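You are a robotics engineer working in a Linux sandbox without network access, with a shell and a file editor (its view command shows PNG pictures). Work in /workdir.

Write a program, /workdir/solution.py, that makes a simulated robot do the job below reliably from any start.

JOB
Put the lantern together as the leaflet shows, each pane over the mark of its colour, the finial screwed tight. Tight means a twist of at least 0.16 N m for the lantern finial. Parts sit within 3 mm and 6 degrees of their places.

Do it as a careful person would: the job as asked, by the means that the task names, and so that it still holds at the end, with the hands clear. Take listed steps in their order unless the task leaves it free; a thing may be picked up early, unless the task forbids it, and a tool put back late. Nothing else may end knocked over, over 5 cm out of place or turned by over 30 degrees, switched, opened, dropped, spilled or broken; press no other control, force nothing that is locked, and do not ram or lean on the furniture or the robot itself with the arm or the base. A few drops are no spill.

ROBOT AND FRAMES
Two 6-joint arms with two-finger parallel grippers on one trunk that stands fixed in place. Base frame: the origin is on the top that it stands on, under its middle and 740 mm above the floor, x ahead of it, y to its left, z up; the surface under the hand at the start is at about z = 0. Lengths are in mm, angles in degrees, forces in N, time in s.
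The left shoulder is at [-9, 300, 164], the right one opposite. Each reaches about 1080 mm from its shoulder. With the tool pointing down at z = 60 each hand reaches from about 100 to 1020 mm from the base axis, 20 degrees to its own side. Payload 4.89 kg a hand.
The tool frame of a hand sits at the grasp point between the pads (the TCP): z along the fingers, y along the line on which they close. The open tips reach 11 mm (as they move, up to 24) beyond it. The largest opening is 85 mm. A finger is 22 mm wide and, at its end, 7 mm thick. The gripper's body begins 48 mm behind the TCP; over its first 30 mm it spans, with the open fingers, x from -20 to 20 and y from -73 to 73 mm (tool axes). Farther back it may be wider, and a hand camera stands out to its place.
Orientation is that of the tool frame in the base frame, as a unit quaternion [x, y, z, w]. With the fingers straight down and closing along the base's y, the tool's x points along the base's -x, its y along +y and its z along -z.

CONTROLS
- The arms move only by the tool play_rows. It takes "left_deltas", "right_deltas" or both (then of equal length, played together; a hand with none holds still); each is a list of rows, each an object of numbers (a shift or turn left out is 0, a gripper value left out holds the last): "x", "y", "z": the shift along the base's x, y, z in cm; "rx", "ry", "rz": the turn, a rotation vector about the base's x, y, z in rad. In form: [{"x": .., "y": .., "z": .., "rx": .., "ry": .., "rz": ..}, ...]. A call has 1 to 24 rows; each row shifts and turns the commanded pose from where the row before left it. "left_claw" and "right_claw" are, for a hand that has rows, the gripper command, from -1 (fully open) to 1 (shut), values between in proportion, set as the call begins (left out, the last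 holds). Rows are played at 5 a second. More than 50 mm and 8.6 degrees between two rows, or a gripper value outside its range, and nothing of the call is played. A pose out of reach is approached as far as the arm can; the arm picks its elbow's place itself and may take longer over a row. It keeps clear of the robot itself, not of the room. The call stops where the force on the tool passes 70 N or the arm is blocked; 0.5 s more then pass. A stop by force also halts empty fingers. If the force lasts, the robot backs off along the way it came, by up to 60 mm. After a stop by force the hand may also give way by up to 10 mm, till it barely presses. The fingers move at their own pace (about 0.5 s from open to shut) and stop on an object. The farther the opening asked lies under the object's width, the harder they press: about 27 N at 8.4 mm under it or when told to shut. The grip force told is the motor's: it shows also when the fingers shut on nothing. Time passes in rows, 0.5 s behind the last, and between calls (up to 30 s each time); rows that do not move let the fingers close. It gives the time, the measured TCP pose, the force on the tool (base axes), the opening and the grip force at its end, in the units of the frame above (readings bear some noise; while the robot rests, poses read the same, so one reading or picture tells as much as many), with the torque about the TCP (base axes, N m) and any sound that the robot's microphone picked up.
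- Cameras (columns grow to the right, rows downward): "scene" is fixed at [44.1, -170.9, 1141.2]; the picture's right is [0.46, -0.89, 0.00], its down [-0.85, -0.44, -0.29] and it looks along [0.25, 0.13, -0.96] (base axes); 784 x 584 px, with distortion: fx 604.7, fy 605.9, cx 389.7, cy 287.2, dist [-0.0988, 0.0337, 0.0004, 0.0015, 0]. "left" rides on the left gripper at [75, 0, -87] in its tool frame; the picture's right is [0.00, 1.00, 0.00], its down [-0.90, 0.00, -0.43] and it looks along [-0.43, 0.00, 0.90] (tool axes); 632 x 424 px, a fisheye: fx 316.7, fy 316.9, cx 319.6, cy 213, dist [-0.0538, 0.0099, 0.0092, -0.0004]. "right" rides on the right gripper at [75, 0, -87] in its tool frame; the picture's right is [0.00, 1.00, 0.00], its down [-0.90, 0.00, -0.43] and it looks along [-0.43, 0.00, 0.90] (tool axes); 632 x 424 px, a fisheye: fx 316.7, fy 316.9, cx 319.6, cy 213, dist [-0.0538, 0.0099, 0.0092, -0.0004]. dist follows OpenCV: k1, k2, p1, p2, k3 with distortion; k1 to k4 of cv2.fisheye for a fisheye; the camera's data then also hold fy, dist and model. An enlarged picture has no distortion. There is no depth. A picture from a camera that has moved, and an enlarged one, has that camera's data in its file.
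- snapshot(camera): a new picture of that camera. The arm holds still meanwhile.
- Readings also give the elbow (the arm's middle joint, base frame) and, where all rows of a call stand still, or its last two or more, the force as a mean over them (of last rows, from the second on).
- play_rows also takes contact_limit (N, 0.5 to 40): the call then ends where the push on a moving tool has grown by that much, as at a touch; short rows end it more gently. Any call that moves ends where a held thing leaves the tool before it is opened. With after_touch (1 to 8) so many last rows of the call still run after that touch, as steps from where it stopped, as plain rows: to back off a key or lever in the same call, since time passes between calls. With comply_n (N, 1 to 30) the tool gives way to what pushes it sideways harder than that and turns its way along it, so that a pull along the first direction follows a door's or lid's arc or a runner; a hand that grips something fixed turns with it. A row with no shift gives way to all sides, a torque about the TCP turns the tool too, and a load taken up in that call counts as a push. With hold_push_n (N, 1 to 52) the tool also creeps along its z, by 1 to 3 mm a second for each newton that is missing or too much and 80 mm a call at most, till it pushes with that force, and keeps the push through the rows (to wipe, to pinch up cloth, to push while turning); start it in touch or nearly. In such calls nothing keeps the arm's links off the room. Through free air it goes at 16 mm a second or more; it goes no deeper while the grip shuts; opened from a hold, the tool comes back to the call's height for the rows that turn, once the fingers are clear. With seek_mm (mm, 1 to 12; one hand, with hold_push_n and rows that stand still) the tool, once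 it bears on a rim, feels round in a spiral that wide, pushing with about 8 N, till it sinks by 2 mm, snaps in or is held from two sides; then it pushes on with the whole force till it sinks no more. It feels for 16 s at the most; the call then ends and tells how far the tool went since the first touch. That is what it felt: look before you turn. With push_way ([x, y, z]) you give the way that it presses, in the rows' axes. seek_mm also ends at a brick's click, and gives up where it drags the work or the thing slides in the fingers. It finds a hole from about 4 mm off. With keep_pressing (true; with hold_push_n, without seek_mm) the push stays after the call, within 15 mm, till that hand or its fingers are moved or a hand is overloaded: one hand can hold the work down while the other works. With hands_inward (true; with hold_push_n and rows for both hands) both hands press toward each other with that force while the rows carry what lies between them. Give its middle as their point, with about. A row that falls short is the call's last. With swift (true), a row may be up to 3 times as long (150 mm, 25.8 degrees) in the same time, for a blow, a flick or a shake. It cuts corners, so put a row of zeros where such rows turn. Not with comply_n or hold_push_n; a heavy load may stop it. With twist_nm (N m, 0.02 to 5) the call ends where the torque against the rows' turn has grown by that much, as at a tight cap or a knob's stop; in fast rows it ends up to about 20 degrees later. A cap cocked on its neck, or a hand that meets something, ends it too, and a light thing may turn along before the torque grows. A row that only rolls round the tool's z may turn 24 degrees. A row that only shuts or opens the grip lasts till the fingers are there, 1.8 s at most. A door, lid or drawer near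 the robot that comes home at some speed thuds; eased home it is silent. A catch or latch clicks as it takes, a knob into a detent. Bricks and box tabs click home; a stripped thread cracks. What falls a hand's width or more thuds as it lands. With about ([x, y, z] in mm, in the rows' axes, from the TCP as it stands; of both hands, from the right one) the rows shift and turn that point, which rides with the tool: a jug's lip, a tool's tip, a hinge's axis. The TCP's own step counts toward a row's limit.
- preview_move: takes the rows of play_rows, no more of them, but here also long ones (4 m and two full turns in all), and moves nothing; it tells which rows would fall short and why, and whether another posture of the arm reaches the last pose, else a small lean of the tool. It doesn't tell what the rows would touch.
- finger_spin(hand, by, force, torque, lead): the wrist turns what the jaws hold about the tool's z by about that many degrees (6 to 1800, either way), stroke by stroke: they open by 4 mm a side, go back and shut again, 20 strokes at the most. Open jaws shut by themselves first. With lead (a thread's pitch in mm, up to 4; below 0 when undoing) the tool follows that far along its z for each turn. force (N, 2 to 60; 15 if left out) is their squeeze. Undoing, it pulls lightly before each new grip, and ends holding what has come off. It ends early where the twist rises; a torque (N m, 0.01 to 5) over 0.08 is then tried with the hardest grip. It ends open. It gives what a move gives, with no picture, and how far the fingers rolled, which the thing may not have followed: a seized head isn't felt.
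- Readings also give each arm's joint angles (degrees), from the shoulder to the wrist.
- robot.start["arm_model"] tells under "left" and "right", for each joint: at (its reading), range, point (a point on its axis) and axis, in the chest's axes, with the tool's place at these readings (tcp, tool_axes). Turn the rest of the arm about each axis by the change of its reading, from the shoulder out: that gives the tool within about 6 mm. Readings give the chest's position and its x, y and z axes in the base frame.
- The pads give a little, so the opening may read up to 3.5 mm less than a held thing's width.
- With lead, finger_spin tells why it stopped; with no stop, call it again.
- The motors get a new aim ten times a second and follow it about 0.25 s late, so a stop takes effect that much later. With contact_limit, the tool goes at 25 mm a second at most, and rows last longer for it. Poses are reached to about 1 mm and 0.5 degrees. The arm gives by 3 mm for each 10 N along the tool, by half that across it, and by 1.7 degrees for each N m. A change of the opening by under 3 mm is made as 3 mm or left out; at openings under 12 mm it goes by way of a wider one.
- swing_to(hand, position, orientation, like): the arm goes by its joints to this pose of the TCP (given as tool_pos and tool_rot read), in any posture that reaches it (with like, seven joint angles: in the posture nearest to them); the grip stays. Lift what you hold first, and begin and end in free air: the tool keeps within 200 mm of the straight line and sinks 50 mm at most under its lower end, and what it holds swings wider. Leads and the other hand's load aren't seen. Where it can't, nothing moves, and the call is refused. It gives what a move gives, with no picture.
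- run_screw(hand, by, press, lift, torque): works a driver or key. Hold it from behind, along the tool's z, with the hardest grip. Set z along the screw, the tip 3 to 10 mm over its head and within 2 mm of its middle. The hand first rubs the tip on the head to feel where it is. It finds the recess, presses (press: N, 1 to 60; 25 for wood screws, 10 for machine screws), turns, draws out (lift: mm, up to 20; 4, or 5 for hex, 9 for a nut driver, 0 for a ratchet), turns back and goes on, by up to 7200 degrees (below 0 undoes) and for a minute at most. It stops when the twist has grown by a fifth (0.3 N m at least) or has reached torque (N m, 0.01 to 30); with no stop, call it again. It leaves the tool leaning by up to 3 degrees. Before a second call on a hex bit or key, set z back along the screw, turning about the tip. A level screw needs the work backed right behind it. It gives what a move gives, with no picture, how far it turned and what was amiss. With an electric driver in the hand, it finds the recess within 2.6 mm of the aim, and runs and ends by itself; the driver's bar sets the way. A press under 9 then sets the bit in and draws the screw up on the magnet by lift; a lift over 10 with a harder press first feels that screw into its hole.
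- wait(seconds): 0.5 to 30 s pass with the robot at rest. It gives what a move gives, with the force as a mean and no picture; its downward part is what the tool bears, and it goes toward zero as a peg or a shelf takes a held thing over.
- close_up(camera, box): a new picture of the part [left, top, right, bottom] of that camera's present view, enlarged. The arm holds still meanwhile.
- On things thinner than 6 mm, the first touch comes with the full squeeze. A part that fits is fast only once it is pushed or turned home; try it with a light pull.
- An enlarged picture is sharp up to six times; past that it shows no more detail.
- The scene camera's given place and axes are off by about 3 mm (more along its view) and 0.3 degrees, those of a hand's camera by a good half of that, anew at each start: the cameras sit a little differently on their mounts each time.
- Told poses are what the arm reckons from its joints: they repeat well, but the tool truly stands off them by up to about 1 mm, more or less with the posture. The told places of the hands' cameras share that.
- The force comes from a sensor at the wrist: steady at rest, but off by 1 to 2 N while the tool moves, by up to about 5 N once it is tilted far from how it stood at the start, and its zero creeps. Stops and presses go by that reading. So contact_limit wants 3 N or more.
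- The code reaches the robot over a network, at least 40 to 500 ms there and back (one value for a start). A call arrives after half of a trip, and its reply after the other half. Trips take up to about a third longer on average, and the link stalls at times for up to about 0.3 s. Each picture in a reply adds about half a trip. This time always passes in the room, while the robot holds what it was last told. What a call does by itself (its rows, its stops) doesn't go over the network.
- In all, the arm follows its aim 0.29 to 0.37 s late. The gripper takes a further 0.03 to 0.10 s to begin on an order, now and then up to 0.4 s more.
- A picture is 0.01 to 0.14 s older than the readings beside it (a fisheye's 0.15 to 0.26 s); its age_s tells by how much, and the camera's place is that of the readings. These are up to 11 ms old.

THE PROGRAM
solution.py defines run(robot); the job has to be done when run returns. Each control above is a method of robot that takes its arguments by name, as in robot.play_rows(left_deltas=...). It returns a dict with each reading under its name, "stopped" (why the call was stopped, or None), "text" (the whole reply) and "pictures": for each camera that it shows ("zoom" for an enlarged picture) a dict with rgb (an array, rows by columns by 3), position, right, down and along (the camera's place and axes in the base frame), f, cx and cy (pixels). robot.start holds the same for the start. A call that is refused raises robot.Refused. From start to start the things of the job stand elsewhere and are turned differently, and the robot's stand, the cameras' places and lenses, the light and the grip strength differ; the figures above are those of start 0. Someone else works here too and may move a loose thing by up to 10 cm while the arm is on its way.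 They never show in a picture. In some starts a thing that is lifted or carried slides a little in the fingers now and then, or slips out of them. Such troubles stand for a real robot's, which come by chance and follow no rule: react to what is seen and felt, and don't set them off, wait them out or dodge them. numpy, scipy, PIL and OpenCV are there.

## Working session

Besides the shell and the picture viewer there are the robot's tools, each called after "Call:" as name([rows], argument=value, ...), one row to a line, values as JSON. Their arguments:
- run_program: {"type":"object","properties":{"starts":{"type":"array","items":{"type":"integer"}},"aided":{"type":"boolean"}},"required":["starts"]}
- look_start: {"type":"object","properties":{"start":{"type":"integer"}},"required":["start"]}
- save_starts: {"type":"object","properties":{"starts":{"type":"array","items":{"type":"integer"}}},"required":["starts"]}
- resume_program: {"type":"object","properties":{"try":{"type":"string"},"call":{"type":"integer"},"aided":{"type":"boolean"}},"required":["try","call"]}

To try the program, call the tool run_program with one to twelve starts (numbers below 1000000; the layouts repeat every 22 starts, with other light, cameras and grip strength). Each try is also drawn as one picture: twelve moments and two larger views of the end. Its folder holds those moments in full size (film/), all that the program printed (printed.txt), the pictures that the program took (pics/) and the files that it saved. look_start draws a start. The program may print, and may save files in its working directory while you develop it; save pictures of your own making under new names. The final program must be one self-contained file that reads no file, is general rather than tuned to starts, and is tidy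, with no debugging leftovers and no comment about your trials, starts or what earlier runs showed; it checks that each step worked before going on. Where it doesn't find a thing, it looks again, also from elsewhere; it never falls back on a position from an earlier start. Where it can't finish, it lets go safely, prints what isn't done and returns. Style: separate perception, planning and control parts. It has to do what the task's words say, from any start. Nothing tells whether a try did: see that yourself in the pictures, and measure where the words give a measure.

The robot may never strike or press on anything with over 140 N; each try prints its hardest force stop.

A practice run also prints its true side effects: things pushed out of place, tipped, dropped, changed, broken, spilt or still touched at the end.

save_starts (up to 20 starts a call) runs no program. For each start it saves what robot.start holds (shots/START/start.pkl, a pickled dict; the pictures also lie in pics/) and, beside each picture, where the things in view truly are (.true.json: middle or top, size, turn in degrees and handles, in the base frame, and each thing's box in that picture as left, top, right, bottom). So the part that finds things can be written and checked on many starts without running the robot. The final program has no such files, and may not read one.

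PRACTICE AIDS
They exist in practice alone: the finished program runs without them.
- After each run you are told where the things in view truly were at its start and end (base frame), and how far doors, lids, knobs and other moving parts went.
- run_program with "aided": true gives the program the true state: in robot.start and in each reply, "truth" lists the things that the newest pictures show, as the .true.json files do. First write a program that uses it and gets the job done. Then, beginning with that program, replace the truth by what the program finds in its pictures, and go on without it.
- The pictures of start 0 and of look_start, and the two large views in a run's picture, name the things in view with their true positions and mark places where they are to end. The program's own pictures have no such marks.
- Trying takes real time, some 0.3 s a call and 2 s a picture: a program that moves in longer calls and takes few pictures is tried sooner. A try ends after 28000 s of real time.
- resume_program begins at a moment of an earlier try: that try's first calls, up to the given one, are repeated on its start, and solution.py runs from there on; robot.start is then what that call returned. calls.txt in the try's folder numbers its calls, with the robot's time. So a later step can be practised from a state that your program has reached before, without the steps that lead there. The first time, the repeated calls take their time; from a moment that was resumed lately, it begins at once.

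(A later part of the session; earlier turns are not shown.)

```bash
cd /workdir && cat src/c_vision.py src/d_eyes.py
```

```text
# ============================================================================ perception: pictures

def band(values, low, high, soft):
    return np.clip(np.minimum(values - low, high - values) / soft + 0.5, 0.0, 1.0)


class Camera:
    """Where a picture was taken from, and its lens."""

    def __init__(self, picture, pose=None):
        if pose is None:
            pose = shift(*picture["position"])
            pose[:3, :3] = Rotation.from_matrix(np.array([picture[k] for k in ("right", "down", "along")]).T).as_matrix()
        self.pose = pose
        self.focal = np.array([picture["f"], picture.get("fy", picture["f"])])
        self.centre = np.array([picture["cx"], picture["cy"]])
        self.fisheye = picture["dist"] if picture.get("model") == "fisheye" else None
        self.size = np.array(picture["rgb"].shape[1::-1])

    @property
    def eye(self):
        return self.pose[:3, 3]

    def project(self, points):
        local = (points - self.eye) @ self.pose[:3, :3]
        if self.fisheye is None:
            return local[..., :2] / np.maximum(local[..., 2:], 1e-3) * self.focal + self.centre
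        off = np.hypot(local[..., :1], local[..., 1:2]) + 1e-9
        angle = np.minimum(np.arctan2(off, local[..., 2:]), 1.5)
        return local[..., :2] / off * angle * np.polyval([*self.fisheye[::-1], 1.0], angle ** 2) * self.focal + self.centre

    def shows(self, pixels):
        framed = ((pixels > 2) & (pixels < self.size - 3)).all(-1)
        return framed if self.fisheye is None else framed & (np.linalg.norm(pixels - self.centre, axis=-1) < 312)

    def scale(self, point):
        """Pixels to the mm at a point."""
        way = point - self.eye
        return self.focal[0] / max(way @ self.pose[:3, 2] if self.fisheye is None else np.linalg.norm(way), 20.0)


class View(Camera):
    """A picture with its colours and edges, and what stands in the way in it."""

    HUES = {"red": (-25, 19, 0.45), "yellow": (38, 60, 0.56), "green": (65, 180, 0.25), "blue": (-155, -90, 0.2),
            "brass": (31, 52, 0.55), "copper": (10, 28, 0.45), "wood": (22, 44, 0.28)}

    def __init__(self, side, picture, correction, grey, balls):
        super().__init__(picture)
        self.side, self.calibrated = side, correction is not None
        self.pose = self.pose @ correction if self.calibrated else self.pose
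        self.balls = balls[np.linalg.norm(balls[:, :3] - self.eye, axis=1) > balls[:, 3] + 5]
        balanced = picture["rgb"].astype(np.float32) * (0.4 / grey).astype(np.float32)
        self.hsv = cv2.cvtColor(cv2.GaussianBlur(balanced, (0, 0), 0.8), cv2.COLOR_RGB2HSV)
        self.lab = cv2.cvtColor(np.clip(balanced, 0, 1), cv2.COLOR_RGB2Lab) * np.float32([1.0, 1.5, 1.5])
        self.slopes, self.noise = self._slopes(cv2.GaussianBlur(self.lab, (0, 0), 1.2))
        self.colours = {}

    @staticmethod
    def _slopes(picture):
        slopes = [cv2.Sobel(picture, cv2.CV_32F, dx, 1 - dx, scale=0.125) for dx in (1, 0)]
        return slopes, max(2.5 * np.percentile(np.sqrt((slopes[0] ** 2 + slopes[1] ** 2).sum(-1)), 25), 0.3)

    def colour(self, name):
        """For each pixel, how well it has that colour, from 0 to 1."""
        if name not in self.colours:
            self.colours[name] = self._colour(name)
        return self.colours[name]

    def _colour(self, name):
        hue, saturation, value = np.moveaxis(self.hsv, -1, 0)
        if name == "paper":
            return band(value, 0.58, 9, 0.1) * band(saturation, -1, 0.095, 0.04)
        if name == "wax":
            return band(value, 0.3, 9, 0.2) * band(saturation, -1, 0.36, 0.1)
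        if name == "grey":
            return band(saturation * value, -1, 0.13, 0.08)
        if name in ("lighter", "darker"):
            contrast = self.lab[..., 0] - cv2.medianBlur(self.lab[..., 0].astype(np.uint8), 41)
            return np.clip((contrast if name == "lighter" else -contrast) / 12 - 0.15, 0, 1)
        if name == "pale":
            return self.colour("lighter") * self.colour("wax") * band(value, 0.5, 9, 0.1)
        if name == "glint":
            return (self.colour("lighter") + self.colour("darker")) * self.colour("grey")
        if name == "table":
            return band(saturation, -1, 0.11, 0.05) * band(value, 0.2, 0.66, 0.08) * (1 - self.colour("glint"))
        if name == "marks":
            return np.minimum(3 * sum(self.colour(mark) for mark in ("red", "green", "blue")), 1) + self.colour("brass")
        low, high, least = self.HUES[name]
        return band(wrap(hue - (low + high) / 2), (low - high) / 2, (high - low) / 2, 6) * band(saturation, least, 2, 0.12)

    def grain(self, coarseness):
        """The directions of the edges, as doubled angles, in a picture that many times smaller."""
        small = cv2.resize(self.lab, None, fx=1 / coarseness, fy=1 / coarseness, interpolation=cv2.INTER_AREA)
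        (across, down), noise = self._slopes(cv2.GaussianBlur(small, (0, 0), 0.7))
        power = (across ** 2 + down ** 2).sum(-1) + max(2 * noise, 1.5) ** 2
        return np.stack([(across ** 2 - down ** 2).sum(-1), 2 * (across * down).sum(-1)], -1) / power[..., None]

    def at(self, picture, pixels, coarseness=1.0):
        """A picture's values at the nearest pixels; zero outside it."""
        index = np.clip((pixels + 0.5) / coarseness, 0, np.array(picture.shape[1::-1]) - 1).astype(int)
        values = picture[index[..., 1], index[..., 0]]
        values[~self.shows(pixels)] = 0
        return values

    def open_to(self, points, solids):
        """Which points are in the picture with nothing in front of them."""
        way = points - self.eye
        centres = self.balls[:, :3] - self.eye
        lengths = (way ** 2).sum(-1, keepdims=True)
        along = way @ centres.T
        share = np.clip(along / lengths, 0, 1)
        behind_ball = (centres ** 2).sum(-1) - 2 * share * along + share ** 2 * lengths < self.balls[:, 3] ** 2
        return self.shows(self.project(points)) & ~behind_ball.any(1) & ~solids.hide(points - 1.5 * unit(way), self.eye)

    def edge_offsets(self, pixels, normals, reach):
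        """How far along each normal the nearest clear edge lies, in pixels; NaN where there is none."""
        steps = np.linspace(-reach, reach, int(2 * reach) | 1)
        places = (pixels[:, None] + steps[:, None] * normals[:, None]).astype(np.float32)
        across, down = (cv2.remap(slope, places, None, cv2.INTER_LINEAR) for slope in self.slopes)
        x, y = normals.T[:, :, None, None]
        strength = np.linalg.norm(across * x + down * y, axis=-1)
        middle, before, after = strength[:, 1:-1], strength[:, :-2], strength[:, 2:]
        peaks = (middle > before) & (middle >= after) & (middle > self.noise)
        peaks &= middle > 1.5 * np.linalg.norm(down * x - across * y, axis=-1)[:, 1:-1]
        merit = peaks * middle / (middle + 4 * self.noise) * np.exp(-(steps[1:-1] / reach) ** 2)
        best = np.arange(len(pixels)), merit.argmax(1)
        between = (after - before)[best] / np.maximum(2 * (2 * middle - before - after)[best], 1e-6)
        return np.where(peaks[best], steps[1:-1][best[1]] + between * (steps[1] - steps[0]), np.nan)


# ============================================================================ perception: fitting the parts' shapes

class Trace:
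    """The edges of a kind that show in a view at a pose, as points evenly spread over the picture."""

    def __init__(self, view, kind, pose, screen, count):
        edges = kind.edges.at(pose).facing(view.eye)
        ways = view.project(edges.points + edges.vectors / 2) - view.project(edges.points - edges.vectors / 2)
        lengths = np.linalg.norm(ways, axis=1)
        chosen = np.searchsorted(lengths.cumsum(), (np.arange(count) + 0.5) / count * lengths.sum())
        chosen = chosen[chosen < len(lengths)]
        chosen = chosen[view.open_to(edges.points[chosen], screen + kind.core.at(pose))]
        self.view, self.share = view, len(chosen) / count
        self.length = self.share * lengths.sum() / view.scale(pose[:3, 3])
        self.points = carry(inverse(pose), edges.points[chosen])
        self.pixels = view.project(edges.points[chosen])
        self.normals = unit(ways[chosen]) @ np.array([[0.0, 1.0], [-1.0, 0.0]])

    def snap(self, reach):
        """Moves the points onto the picture's edges within reach (pixels), and drops those that find none."""
        offsets = self.view.edge_offsets(self.pixels, self.normals, reach) if len(self.points) else np.zeros(0)
        found = np.isfinite(offsets)
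        self.weights = self._weights()[found]
        self.pixels = (self.pixels + offsets[:, None] * self.normals)[found]
        self.points, self.normals = self.points[found], self.normals[found]
        return self

    def _weights(self):
        """Shares of the points that give the same weight to each of eight sectors round their middle."""
        if len(self.pixels) < 8:
            return np.zeros(len(self.pixels))
        across, along = np.linalg.svd(self.pixels - self.pixels.mean(0), full_matrices=False)[0].T
        sectors = np.round(np.arctan2(across, along) / np.pi * 4).astype(int) % 8
        weights = 1 / (np.bincount(sectors) + 3)[sectors]
        return weights / weights.sum()

    def misses(self, pose):
        return ((self.view.project(carry(pose, self.points)) - self.pixels) * self.normals).sum(-1)


def settle(misses, start, spreads, tolerance):
    """The numbers, each within about its spread of zero, that make most of the misses small."""
    free = np.flatnonzero(spreads)
    numbers = np.array(start, float)
    for _ in range(4):
        now = misses(numbers)
        slopes = np.stack([(misses(numbers + 0.01 * np.eye(len(numbers))[k]) - now) / 0.01 for k in free], -1)
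        weights = 0.15 / (1 + (now / tolerance) ** 2) ** 2 / tolerance ** 2
        prior = np.asarray(spreads, float)[free] ** -2
        numbers[free] -= np.linalg.solve(slopes.T * weights @ slopes + np.diag(prior),
                                         slopes.T @ (weights * now) + prior * numbers[free])
    return numbers


@dataclass
class Fit:
    view: View
    kind: Kind
    pose: np.ndarray
    support: float    # the share of the edges in sight that the picture bears out
    paint: float    # how well the colours agree
    share: float    # the share of the edges that is in sight
    merit: float

    @property
    def good(self):
        return self.support > 0.5 and self.paint > 0.4 and self.share > 0.25


def painted(view, kind, poses, screen):
    """How well the colours agree, for poses that lie close together."""
    agreement = []
    for colour, points in kind.paint.items():
        placed = carry(poses, points)
        agreement.append(view.at(view.colour(colour), view.project(placed[:, view.open_to(placed[len(poses) // 2], screen)])))
    agreement = np.hstack(agreement)
    return agreement.sum(1) / max(agreement.shape[1], 3)


def refine(view, kind, pose, axes, spreads, screen, reach=3.0):
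    """Fits a pose that is right to about reach (mm); it may shift along and turn about the axes by the spreads."""
    def moved(numbers):
        return axes @ twist(numbers) @ local

    local, numbers = inverse(axes) @ pose, np.zeros(6)
    scale = view.scale(pose[:3, 3])
    close = max(1.2, kind.blur * scale)
    for pixels in np.geomspace(max(reach * scale, 3 * close), 2.5 * close, 4):
        trace = Trace(view, kind, moved(numbers), screen, 320).snap(pixels)
        numbers = settle(lambda n: trace.misses(moved(n)), numbers, spreads, pixels / 2.5)
    pose = moved(numbers)
    support = trace.weights[np.abs(trace.misses(pose)) < close].sum()
    paint = painted(view, kind, pose[None], screen + kind.core.at(pose) if kind is FRAME else screen)[0]
    return Fit(view, kind, pose, support, paint, trace.share, (support - 0.4) * trace.length * (0.2 + paint))


def search(view, kind, stances, radius, screen):
    """The best fit of a kind that rests in one of the stances, shifted by up to the radius."""
    step = max(radius / 12, 1.0)
    grid = np.arange(-12, 13) * step
    shifts = twist(np.pad(spread(grid, grid, [0]), ((0, 0), (0, 3))))
    coarseness = max(1.0, step * view.scale(stances[0][:3, 3]) / 1.3)
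    grain = view.grain(coarseness)
    leads = []
    for stance in stances:
        trace = Trace(view, kind, stance, screen, 90)
        across, down = trace.normals.T
        poses = shifts @ stance
        found = view.at(grain, view.project(carry(poses, trace.points)), coarseness)
        edges = (found[..., 0] * (across ** 2 - down ** 2) + found[..., 1] * 2 * across * down).sum(1) / max(len(down), 40)
        scores = (edges + 0.1) * (painted(view, kind, poses, screen) + 0.2)
        leads.append((scores.max(), poses[scores.argmax()]))
    leads.sort(key=lambda lead: -lead[0])
    spreads = (8, 8, 0.7 if view.calibrated else 4, 0, 0, 8)
    fits = [refine(view, kind, pose, shift(*kind.middle(pose)), spreads, screen, 1.5 * step + 1) for _, pose in leads[:4]]
    return max(fits, key=lambda fit: fit.merit)


def read_slot(view, slot, screen):
    """The pane that best fits a slot of a rack, in which it may lean and stand off the middle."""
    any_pane, spreads = PANES["red"], (5, 0.7, 0.5, 4, 0.5, 1)
    fits = [refine(view, any_pane, slot @ shift(along) @ turn("x", tilt), slot, spreads, screen)
            for along in (0, -8, 8) for tilt in (0, -4, 4)]
    fit = max(fits, key=lambda fit: fit.support)
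    paints = {kind: painted(view, kind, fit.pose[None], screen)[0] for kind in PANES.values()}
    kind = max(paints, key=paints.get)
    return replace(fit, kind=kind, paint=paints[kind])


def calibration(fits, screen):
    """How a camera sits off its told place, from fits of one thing seen from several sides; and that thing's pose."""
    def arrange(numbers):
        for fit, pose in zip(fits, told):
            fit.view.pose = pose @ twist(numbers[:6])
        return first @ twist([*numbers[6:9], 0, 0, numbers[9]])

    def misses(numbers):
        pose = arrange(numbers)
        return np.concatenate([trace.misses(pose) / trace.view.scale(pose[:3, 3]) for trace in traces])

    told, first, numbers = [fit.view.pose for fit in fits], fits[0].pose.copy(), np.zeros(10)
    first[:3, 3] = np.mean([fit.pose[:3, 3] for fit in fits], axis=0)
    if fits[0].kind is FRAME:
        first[2, 3] = 0.0
    for reach in (4, 2.5, 1.5, 0.8, 0.6):
        pose = arrange(numbers)
        traces = [Trace(fit.view, fit.kind, pose, screen, 400).snap(max(3, reach * fit.view.scale(pose[:3, 3]))) for fit in fits]
        numbers = settle(misses, numbers, (2, 2, 2, 0.2, 0.2, 0.2, 5, 5, 0.5, 2), reach / 3)
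    return twist(numbers[:6]), arrange(numbers)


# The colour and the size of the patch by which a kind is noticed, how far off its middle that may lie,
# and the support that tells it from anything else.
Patch = collections.namedtuple("Patch", "colour size radius support")
PATCHES = {FRAME: Patch("marks", 110, 36, 0.65), ROOF: Patch("brass", 110, 30, 0.55), RACK: Patch("wood", 80, 72, 0.55),
           LEAFLET: Patch("paper", 300, 150, 0.65), CUP: Patch("glint", 28, 20, 0.6), CANDLE: Patch("pale", 22, 36, 0.68),
           DOME: Patch("copper", 36, 20, 0.42), FINIAL: Patch("brass", 20, 18, 0.48)}
CELL = 4.0
CELLS = np.stack(np.meshgrid(np.arange(-150, 780, CELL), np.arange(-850, 850, CELL), 0.0), -1)[:, :, 0]


def table_cells(view):
    """Which cells lie within the outline of the table, as far as a wide view shows it."""
    bare = ndimage.binary_opening(view.at(view.colour("table"), view.project(CELLS)) > 0.5, iterations=8)
    within = np.zeros(bare.shape, np.uint8)
    if bare.any():
        cv2.fillConvexPoly(within, cv2.convexHull(cv2.findNonZero(bare.astype(np.uint8))), 1)
    return ndimage.binary_erosion(within, iterations=8)


def hints(view, kind, screen):
    """Where a wide view has a patch of the kind's colour and size on the bare table: (clearness, point) pairs."""
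    colour, size, *_ = PATCHES[kind]
    cells = CELLS + np.vstack(list(kind.paint.values()))[:, 2].mean() * UP
    pixels, width = view.project(cells), size / CELL
    clearness = ndimage.gaussian_filter(view.at(view.colour(colour), pixels), width / 3, mode="constant")
    if kind is not LEAFLET:
        clutter = 1 - view.at(view.colour("table"), pixels)
        around = 2 * ndimage.gaussian_filter(clutter, 1.2 * width) - ndimage.gaussian_filter(clutter, 0.85 * width)
        clearness *= 1.1 - np.clip(around, 0, 1)
    peaks = (clearness == ndimage.maximum_filter(clearness, int(width))) & (clearness > 0.08)
    peaks &= kind is LEAFLET or table_cells(view)
    seen = view.open_to(cells[peaks], screen) & (screen.distance(cells[peaks]) > 4)
    return list(zip(clearness[peaks][seen], cells[peaks][seen]))


def table_grey(picture):
    """The colour that the table has in a wide picture."""
    camera = Camera(picture)
    pixels = camera.project(spread(np.arange(100, 500, 10), np.arange(-450, 450, 10), [0]))
    columns, rows = pixels[camera.shows(pixels)].astype(int).T
    colours = picture["rgb"][rows, columns].astype(float)
    saturation = np.ptp(colours, axis=1) / (colours.max(1) + 1)
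    return np.median(colours[saturation <= np.percentile(saturation, 60)], axis=0)


# ============================================================================ perception: finding and measuring

class Eyes:
    """The hand cameras, used from where the hands stand."""

    def __init__(self, robot, hands, room):
        self.robot, self.hands, self.room = robot, hands, room
        self.lenses = robot.start["pictures"]
        self.mounts = {side: inverse(hands.pose(side)) @ Camera(self.lenses[side]).pose for side in SIDES}
        self.corrections = {}    # from where a camera is told to be to where it is
        self.greys = {}

    def _view(self, side, picture):
        balls = [np.column_stack(arm.balls(self.hands.joints(name), hand_outline(self.hands.opening(name))))
                 for name, arm in self.room.arms.items()]
        return View(side, picture, self.corrections.get(side), self.greys[side], np.vstack(balls))

    def wide(self, side):
        picture = self.robot.snapshot(camera=side)["pictures"][side]
        if side not in self.greys:
            self.greys[side] = table_grey(picture)
        return self._view(side, picture)

    def close(self, side, point, size):
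        """An enlarged view that spans the size (mm) about a point."""
        camera = Camera(self.lenses[side], self.hands.pose(side) @ self.mounts[side])
        half = np.clip(size / 2 * camera.scale(point), 53 * max(unit(point - camera.eye) @ camera.pose[:3, 2], 0.5), 200)
        centre = np.clip(camera.project(point), half, camera.size - 1 - half)
        box = [int(edge) for edge in (*(centre - half), *(centre + half))]
        return self._view(side, self.robot.close_up(camera=side, box=box)["pictures"]["zoom"])

    def screen(self, without=()):
        """What may stand in front of a thing."""
        screen, load = self.room.solids(without) + self.room.trunk, self.room.load
        return screen + load.thing.kind.solids.at(self.hands.pose(load.side) @ inverse(load.grip)) if load else screen

    def discover(self, views, kind, without=(), fallen=True):
        """A sure fit of a kind where no other thing is known, at one of the clearest hints in wide views; or None."""
        screen, patch = self.screen(without), PATCHES[kind]
        leads = [(clearness, view, point) for view in views for clearness, point in hints(view, kind, screen)]
        for _, view, point in sorted(leads, key=lambda lead: -lead[0])[:3]:
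            if kind is not LEAFLET:
                view = self.close(view.side, point, max(kind.size) + 2 * patch.radius)
            fit = search(view, kind, shift(*point[:2]) @ kind.stances(fallen), patch.radius, screen)
            if fit.support > patch.support and min(fit.paint, fit.share) > 0.5 and screen.distance(kind.middle(fit.pose)) > 5:
                return fit
        return None

    def measure(self, side, thing, radius=12.0):
        """Fits a known thing anew, whichever way it has turned."""
        kind, (x, y, _), screen = thing.kind, thing.middle(), self.screen([thing])
        view = self.close(side, thing.middle(), 1.2 * max(kind.size) + 2 * radius)
        fit = refine(view, kind, thing.pose, shift(*thing.middle()), (3, 3, 0.3, 0, 0, 3), screen)
        if fit.support > 0.85:
            return replace(fit, paint=1.0)    # the edges alone tell that it has stayed, whatever glare hides its colours
        floor = thing.pose[2, 3] if thing.fitted else 0.0
        return search(view, kind, shift(x, y, floor) @ kind.stances(), radius, screen)

    def read_rack(self, view, rack):
        """Notes which pane stands in each slot that the view shows."""
        for slot in rack.pose @ RACK_SLOTS:
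            pane = self.room.pane_in(slot)
            fit = read_slot(view, slot, self.screen([pane]))
            if fit.support > 0.55 and fit.paint > 0.2:
                if pane is None:
                    self.room.things.append(pane := Thing(fit.kind, slot, rack))
                pane.votes[fit.kind] += fit.paint * fit.share
                pane.kind = pane.votes.most_common(1)[0][0]
                face_on, along = abs(unit(view.eye - pane.middle()) @ slot[:3, 1]), (inverse(slot) @ fit.pose)[0, 3]
                if fit.share > 0.5 and face_on > 0.12 and distance(slot @ shift(along), pane.pose) > 1.5:
                    pane.pose = slot @ shift(along)
            elif pane and fit.share > 0.5:
                self.room.things.remove(pane)

    def in_hand(self):
        """Fits the held part, which may have slid and swung between the pads."""
        load = self.room.load
        kind, tool = load.thing.kind, self.hands.pose(load.side)
        pose, pinch = tool @ inverse(load.grip), tool @ shift(z=finger_reach(HANDLING[kind].width) - 10)
        view = self.close(load.side, kind.middle(pose), 1.6 * max(kind.size) + 20)
        guesses = [pinch @ turn("y", swung) @ inverse(pinch) @ shift(z=-slid) @ pose
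                   for slid in range(-3, 22, 3) for swung in (0, -5, 5)]
        fits = [refine(view, kind, guess, pinch, (1.5, 0.7, 4, 0.7, 3, 1), Solids(), 2) for guess in guesses]
        return max(fits, key=lambda fit: fit.support - 0.01 * angle_between(fit.pose, pose))

    def confirm(self, side, thing):
        """Fits a part where it should be in the lantern."""
        view = self.close(side, thing.middle(), 1.3 * max(thing.kind.size) + 10)
        return refine(view, thing.kind, thing.pose, shift(*thing.middle()), (1.5, 1.5, 2, 1.5, 1.5, 2), self.screen([thing]), 2.5)
```

```bash
cd /workdir && cat src/e_arm.py src/f_room.py
```

```text
# ============================================================================ planning: the arms

FINGERS_DOWN = np.diag([-1.0, 1.0, -1.0, 1.0])
FULL_OPENING = 85.0
HAND_CAMERA = (75.0, 0.0, -87.0)


def finger_reach(opening):
    """How far the finger tips reach beyond the TCP."""
    return np.sqrt(57.5 ** 2 - (opening / 2 - 5.5) ** 2) - 33.0


def hand_balls(opening):
    """Balls (x, y, z, radius) in the tool frame that fill the hand."""
    tip, pad = finger_reach(opening), opening / 2
    balls = [(0, 0, z, 42) for z in (-285, -242, -200, -160)]
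    balls += [(0, 0, -122, 39), (83, 0, -101, 22), (55, 0, -118, 12), (-42, 0, -103, 27), (0, 0, -70, 24)]
    for side in (-1, 1):
        balls += [(x, side * (pad + 3.5), tip - 4, 4) for x in (-7, 7)]
        balls += [(x, side * (pad + 6), tip - z, 7) for x in (-4.5, 4.5) for z in (13, 24, 35)]
        balls += [(0, side * (pad + 16), tip - 50, 16), (0, side * (pad / 2 + 35), -58, 16), (0, side * 55, -80, 17)]
    return np.array(balls, float)


def hand_outline(opening):
    """Balls that cover the whole hand in the pictures of its camera."""
    links = [(x, side * y, z, radius) for side in (-1, 1) for x, y, z, radius in (
        (6, opening / 2 + 12, finger_reach(opening) - 49, 17), (8, opening / 4 + 42, -64, 13),
        (8, opening / 4 + 12, -56, 17), (8, 20, -73, 20))]
    return np.vstack([hand_balls(opening), links])


class Arm:
    """Closed-form kinematics of one arm, elbow up, and the balls that fill its links."""

    UPPER, FORE, OFFSET, WRIST, TOOL = 425.0, 392.0, 134.0, 100.0, 242.0

    def __init__(self, model, chest):
        self.base = np.array(model["point"][0]) + chest
        self.side = np.sign(self.base[1])
        self.limits = np.delete(np.array(model["range"]), 2, axis=0)

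    def _plane(self, first_joint):
        bearing = np.radians(-self.side * first_joint)
        ahead = np.stack([np.cos(bearing), np.sin(bearing), 0 * bearing], -1)
        return ahead, self.side * np.cross(ahead, UP)

    def joints(self, poses):
        """The joint angles for tool poses; NaN where a pose is out of reach."""
        tool_x, tool_z = poses[..., :3, 0], poses[..., :3, 2]
        wrist = poses[..., :3, 3] - self.TOOL * tool_z - self.base
        with np.errstate(invalid="ignore"):
            out = np.sqrt(wrist[..., 0] ** 2 + wrist[..., 1] ** 2 - self.OFFSET ** 2)
            pan = -self.side * np.arctan2(wrist[..., 1], wrist[..., 0]) - np.arctan2(self.OFFSET, out)
            ahead, inward = self._plane(np.degrees(pan))
            link = unit(self.side * np.cross(inward, tool_z))
            link_out, link_up = (link * ahead).sum(-1), link[..., 2]
            r, z = out - self.WRIST * link_out, wrist[..., 2] - self.WRIST * link_up
            elbow = np.arccos((r * r + z * z - self.UPPER ** 2 - self.FORE ** 2) / (2 * self.UPPER * self.FORE))
            lift = np.arctan2(r, z) - np.arctan2(self.FORE * np.sin(elbow), self.UPPER + self.FORE * np.cos(elbow))
            pitch = lift + elbow + np.arctan2(link_up, link_out)
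            swing = np.arccos(np.clip((tool_z * inward).sum(-1), -1.0, 1.0))
            roll = np.arctan2(self.side * (tool_x * np.cross(tool_z, link)).sum(-1), -(tool_x * link).sum(-1))
        middle = self.limits.mean(1)
        return wrap(np.degrees(np.stack([pan, lift, elbow, pitch, swing, roll], -1)) - middle) + middle

    def _chain(self, joints):
        ahead, inward = self._plane(joints[..., 0])
        _, lift, elbow, pitch, swing, roll = np.moveaxis(np.radians(joints), -1, 0)[..., None]
        upper = self.UPPER * (np.sin(lift) * ahead + np.cos(lift) * UP)
        fore = self.FORE * (np.sin(lift + elbow) * ahead + np.cos(lift + elbow) * UP)
        link = np.cos(pitch - lift - elbow) * ahead + np.sin(pitch - lift - elbow) * UP
        tool_z = np.cos(swing) * inward + np.sin(swing) * self.side * np.cross(link, inward)
        tool_x = -np.cos(roll) * link + np.sin(roll) * self.side * np.cross(tool_z, link)
        poses = np.zeros(joints.shape[:-1] + (4, 4))
        poses[..., :3, :3] = np.stack([tool_x, np.cross(tool_z, tool_x), tool_z], -1)
        poses[..., :3, 3] = self.base + upper + fore + self.OFFSET * inward + self.WRIST * link + self.TOOL * tool_z
        poses[..., 3, 3] = 1.0
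        return poses, np.stack([upper, fore, inward, link], -2)

    def poses(self, joints):
        return self._chain(joints)[0]

    def posture(self, pan, out, height):
        """Fingers down, that far out and high, with the first joint at pan and the last at zero."""
        joints = self.joints(shift(self.base[0] + out, self.base[1] - self.side * self.OFFSET, height) @ FINGERS_DOWN)
        return np.r_[pan, joints[1:]]

    @staticmethod
    def strain(joints):
        """How near the elbow and the wrist are to the ends of their ranges."""
        return ((joints[..., [2, 4, 5]] - (84, 90, 0)) ** 2 / np.square((72, 68, 171))) ** 3 @ np.ones(3)

    # Shares of the upper arm and forearm, mm inward, mm along the wrist link, radius.
    LINK_BALLS = np.array(
        [(0, 0, w, 0, r) for w, r in ((0, 60), (45, 60), (90, 62), (134, 86), (158, 62))]
        + [(s, 0, 138, 0, 54) for s in np.linspace(0.15, 0.88, 7)]
        + [(1, 0, w, 0, 60) for w in (0, 50, 100, 155)]
        + [(1, s, 7, 0, 42) for s in np.linspace(0.15, 0.9, 7)]
        + [(1, 1, w, 0, 43) for w in (-10, 35, 80)]
        + [(1, 1, 134, a, 43) for a in (-15, 40)], float)

    def balls(self, joints, hand):
        """Centres and radii of the balls of the links, then of the given balls of the hand."""
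        poses, vectors = self._chain(joints)
        centres = np.concatenate([self.base + self.LINK_BALLS[:, :4] @ vectors, carry(poses, hand[:, :3])], -2)
        return centres, np.r_[self.LINK_BALLS[:, 4], hand[:, 3]]


# ============================================================================ planning: ways through the room

SIDES = ("left", "right")
WALL_X = 740.0
JOINT_MARGIN = 4.0
ALL_PANS = np.arange(-170.0, 171.0, 2.0)


def other(side):
    return SIDES[1 - SIDES.index(side)]


def gap_between(centres, radii, other_centres, other_radii):
    """The narrowest gap between two sets of balls."""
    squares = ((centres ** 2).sum(-1)[..., None] + (other_centres ** 2).sum(-1)[..., None, :]
               - 2 * centres @ np.swapaxes(other_centres, -1, -2))
    return (np.sqrt(np.maximum(squares, 0.0)) - radii[:, None] - other_radii).min((-1, -2))


@dataclass
class Load:
    side: str
    thing: Thing
    grip: np.ndarray


class Room:
    """Everything that the arms have to keep clear of, and ways that do so."""

    SHOULDER, UPPER_ARM, FOREARM = 5, 12, 23    # where these end among an arm's balls

    def __init__(self, start):
        chest = np.array(start["chest position"])
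        self.arms = {side: Arm(start["arm_model"][side], chest) for side in SIDES}
        self.hands = dict.fromkeys(SIDES, hand_balls(FULL_OPENING))    # with what they carry
        self.things, self.load = [], None
        self.table = None    # the part of it that things were seen to stand on, once the tall ones are known
        self.trunk = (Solids.cylinder(HERE, 50, (0, 90)) + Solids.box(HERE, (-120, 64), (-31, 31), (80, 112))
                      + Solids.cylinder(shift(-20, 0, 100) @ turn("y", -12.8), 26, (0, 690))
                      + Solids.box(HERE, (-210, -60), (-70, 70), (750, 1100)))
        for arm in self.arms.values():
            foot = shift(*arm.base[:2])
            self.trunk += Solids.cylinder(foot, 76, (0, 60)) + Solids.cylinder(foot, 61, (0, 232))

    def all_of(self, kind):
        return [thing for thing in self.things if thing.kind is kind]

    def loose(self, kind):
        return [thing for thing in self.all_of(kind) if not thing.fitted]

    def solids(self, without=()):
        return sum((thing.solids() for thing in self.things if thing not in without), Solids())

    def outline_table(self):
        feet = [thing.solids().rims()[:, :2] for thing in self.things] + [self.trunk.poses[self.trunk.rounds, :2, 3]]
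        self.table = Delaunay(np.vstack(feet))

    def group(self, thing):
        """A thing with all that it carries or is carried by."""
        carrier = thing.carrier or thing
        return [member for member in self.things if carrier in (member, member.carrier)]

    def relocate(self, thing, pose):
        change = pose @ inverse(thing.pose)
        for member in self.group(thing):
            member.pose = change @ member.pose

    def pane_in(self, slot):
        return next((thing for thing in self.things if thing.kind in PANES.values() and distance(thing.pose, slot) < 22), None)

    def take(self, side, thing, grip):
        self.things.remove(thing)
        self.load, thing.carrier = Load(side, thing, grip), None
        rims = carry(inverse(grip), thing.kind.solids.rims())
        self.hands[side] = np.vstack([hand_balls(HANDLING[thing.kind].width), np.pad(rims, ((0, 0), (0, 1)), constant_values=2)])

    def let_go(self, pose=None, carrier=None):
        """Notes that the hand is empty, and where its load is now if that is known."""
        load, self.load = self.load, None
        self.hands[load.side] = hand_balls(HANDLING[load.thing.kind].width + NARROW_LEEWAY)
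        if pose is not None:
            load.thing.pose, load.thing.carrier = pose, carrier
            self.things.append(load.thing)

    def clearance(self, side, joints, hand=None, solids=None):
        """For each posture, the room to spare from things, the table and the robot's own body."""
        arm = self.arms[side]
        usable = ((joints > arm.limits[:, 0] + JOINT_MARGIN) & (joints < arm.limits[:, 1] - JOINT_MARGIN)).all(-1)
        usable &= (joints[..., 2] > 12) & (joints[..., 2] < 156) & (np.abs(joints[..., 4] - 90) < 68)
        spare = np.full(usable.shape, -np.inf)
        if not usable.any():
            return spare
        centres, radii = arm.balls(joints[usable], self.hands[side] if hand is None else hand)
        margins = np.full(len(radii), 1.5)
        margins[:self.FOREARM] = 8
        margins[:self.SHOULDER] = 0
        gaps = (solids or self.solids()).distance(centres) - margins
        gaps = np.minimum(gaps, np.minimum(WALL_X - centres[..., 0], centres[..., 2] + np.where(radii > 10, -4, 30)))
        far = slice(self.SHOULDER, None)
        gaps[:, far] = np.minimum(gaps[:, far], self.trunk.distance(centres[:, far]) - 11)
        own = gap_between(centres[:, :self.UPPER_ARM], radii[:self.UPPER_ARM], centres[:, self.FOREARM:], radii[self.FOREARM:])
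        spare[usable] = np.minimum((gaps - radii).min(1), own - 28)
        return spare

    def from_other(self, side, joints, other_joints):
        """For each posture, the room to spare from the other arm in the given posture."""
        return gap_between(*self.arms[side].balls(joints, self.hands[side]),
                           *self.arms[other(side)].balls(other_joints, self.hands[other(side)])) - 25

    def shoulder_gaps(self, side, pans, solids):
        """For each angle of the first joint, the room between the shoulder and the solids."""
        centres, radii = self.arms[side].balls(np.outer(pans, np.eye(6)[0]), self.hands[side])
        return (solids.distance(centres[:, :self.SHOULDER]) - radii[:self.SHOULDER]).min(1)

    def pans(self, side, now):
        """The range that the first joint can turn through before the shoulder meets a thing."""
        if self.table is None:
            return now, now
        gaps = self.shoulder_gaps(side, np.r_[now, ALL_PANS], self.solids())
        blocked = ALL_PANS[gaps[1:] < min(gaps[0], 0.0)]
        return blocked[blocked < now].max(initial=-160.0) + 2, blocked[blocked > now].min(initial=160.0) - 2

    def _swing(self, side, start, goal):
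        """The postures along a move by the joints, at most one row apart."""
        poses = self.arms[side].poses(np.linspace(start, goal, 21))
        rows = np.maximum(distance(poses[:-1], poses[1:]) / 40, angle_between(poses[:-1], poses[1:]) / 7.4) + 1e-6
        along = np.r_[0.0, np.cumsum(rows)]
        share = np.interp(np.linspace(0, along[-1], int(np.ceil(along[-1])) + 1), along, np.linspace(0, 1, 21))
        return start + share[:, None] * (goal - start)

    def _detours(self, side, start, goal):
        """Lists of postures to pass between two others, the short ways first."""
        arm = self.arms[side]
        ends = arm.poses(np.array([start, goal]))
        yield []
        for height in ends[:, 2, 3].max() + np.array([0, 40, 90, 160, 250]):
            raised = ends.copy()
            raised[:, 2, 3] = height
            yield list(arm.joints(raised))
        for height, out in itertools.product((330, 450, 580), (400, 280, 560)):
            raised = ends.copy()
            raised[:, 2, 3] = np.maximum(np.minimum(raised[:, 2, 3] + 100, height), raised[:, 2, 3])
            first, last = arm.joints(raised)
            drawn_in = arm.posture(0, out, height)
            yield [first] + [np.r_[end[0], drawn_in[1:5], end[5]] for end in (first, last)] + [last]
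            yield [np.r_[end[0], drawn_in[1:5], end[5]] for end in (start, goal)]

    def route(self, side, start, goal, other_joints):
        """Postures that lead from start to goal clear of everything, or None."""
        def spare(joints):
            return np.minimum(self.clearance(side, joints, solids=solids), self.from_other(side, joints, other_joints))

        solids = self.solids()
        at_start, at_goal = spare(np.array([start, goal]))
        if not at_goal > min(at_start - 2, 0):
            return None
        fallback = None
        for vias in self._detours(side, start, goal):
            corners = [start, *vias, goal]
            if np.isnan(corners).any():
                continue
            way = np.concatenate([self._swing(side, a, b)[1:] for a, b in zip(corners, corners[1:])
                                  if np.abs(a - b).max() > 0.2] or [goal[None]])
            fine = np.stack([(np.vstack([start, way[:-1]]) + way) / 2, way], 1).reshape(-1, 6)
            count = np.arange(len(fine))
            room = spare(fine)
            if (room > np.minimum(20, np.minimum(at_start + 3 * count, at_goal + 3 * count[::-1]) - 2)).all():
                return way
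            merit = np.minimum(room, 20).mean()
            if room.min() > min(at_start, at_goal, 2) - 2 and (fallback is None or merit > fallback[0] + 1):
                fallback = merit, way
        return fallback and fallback[1]
```

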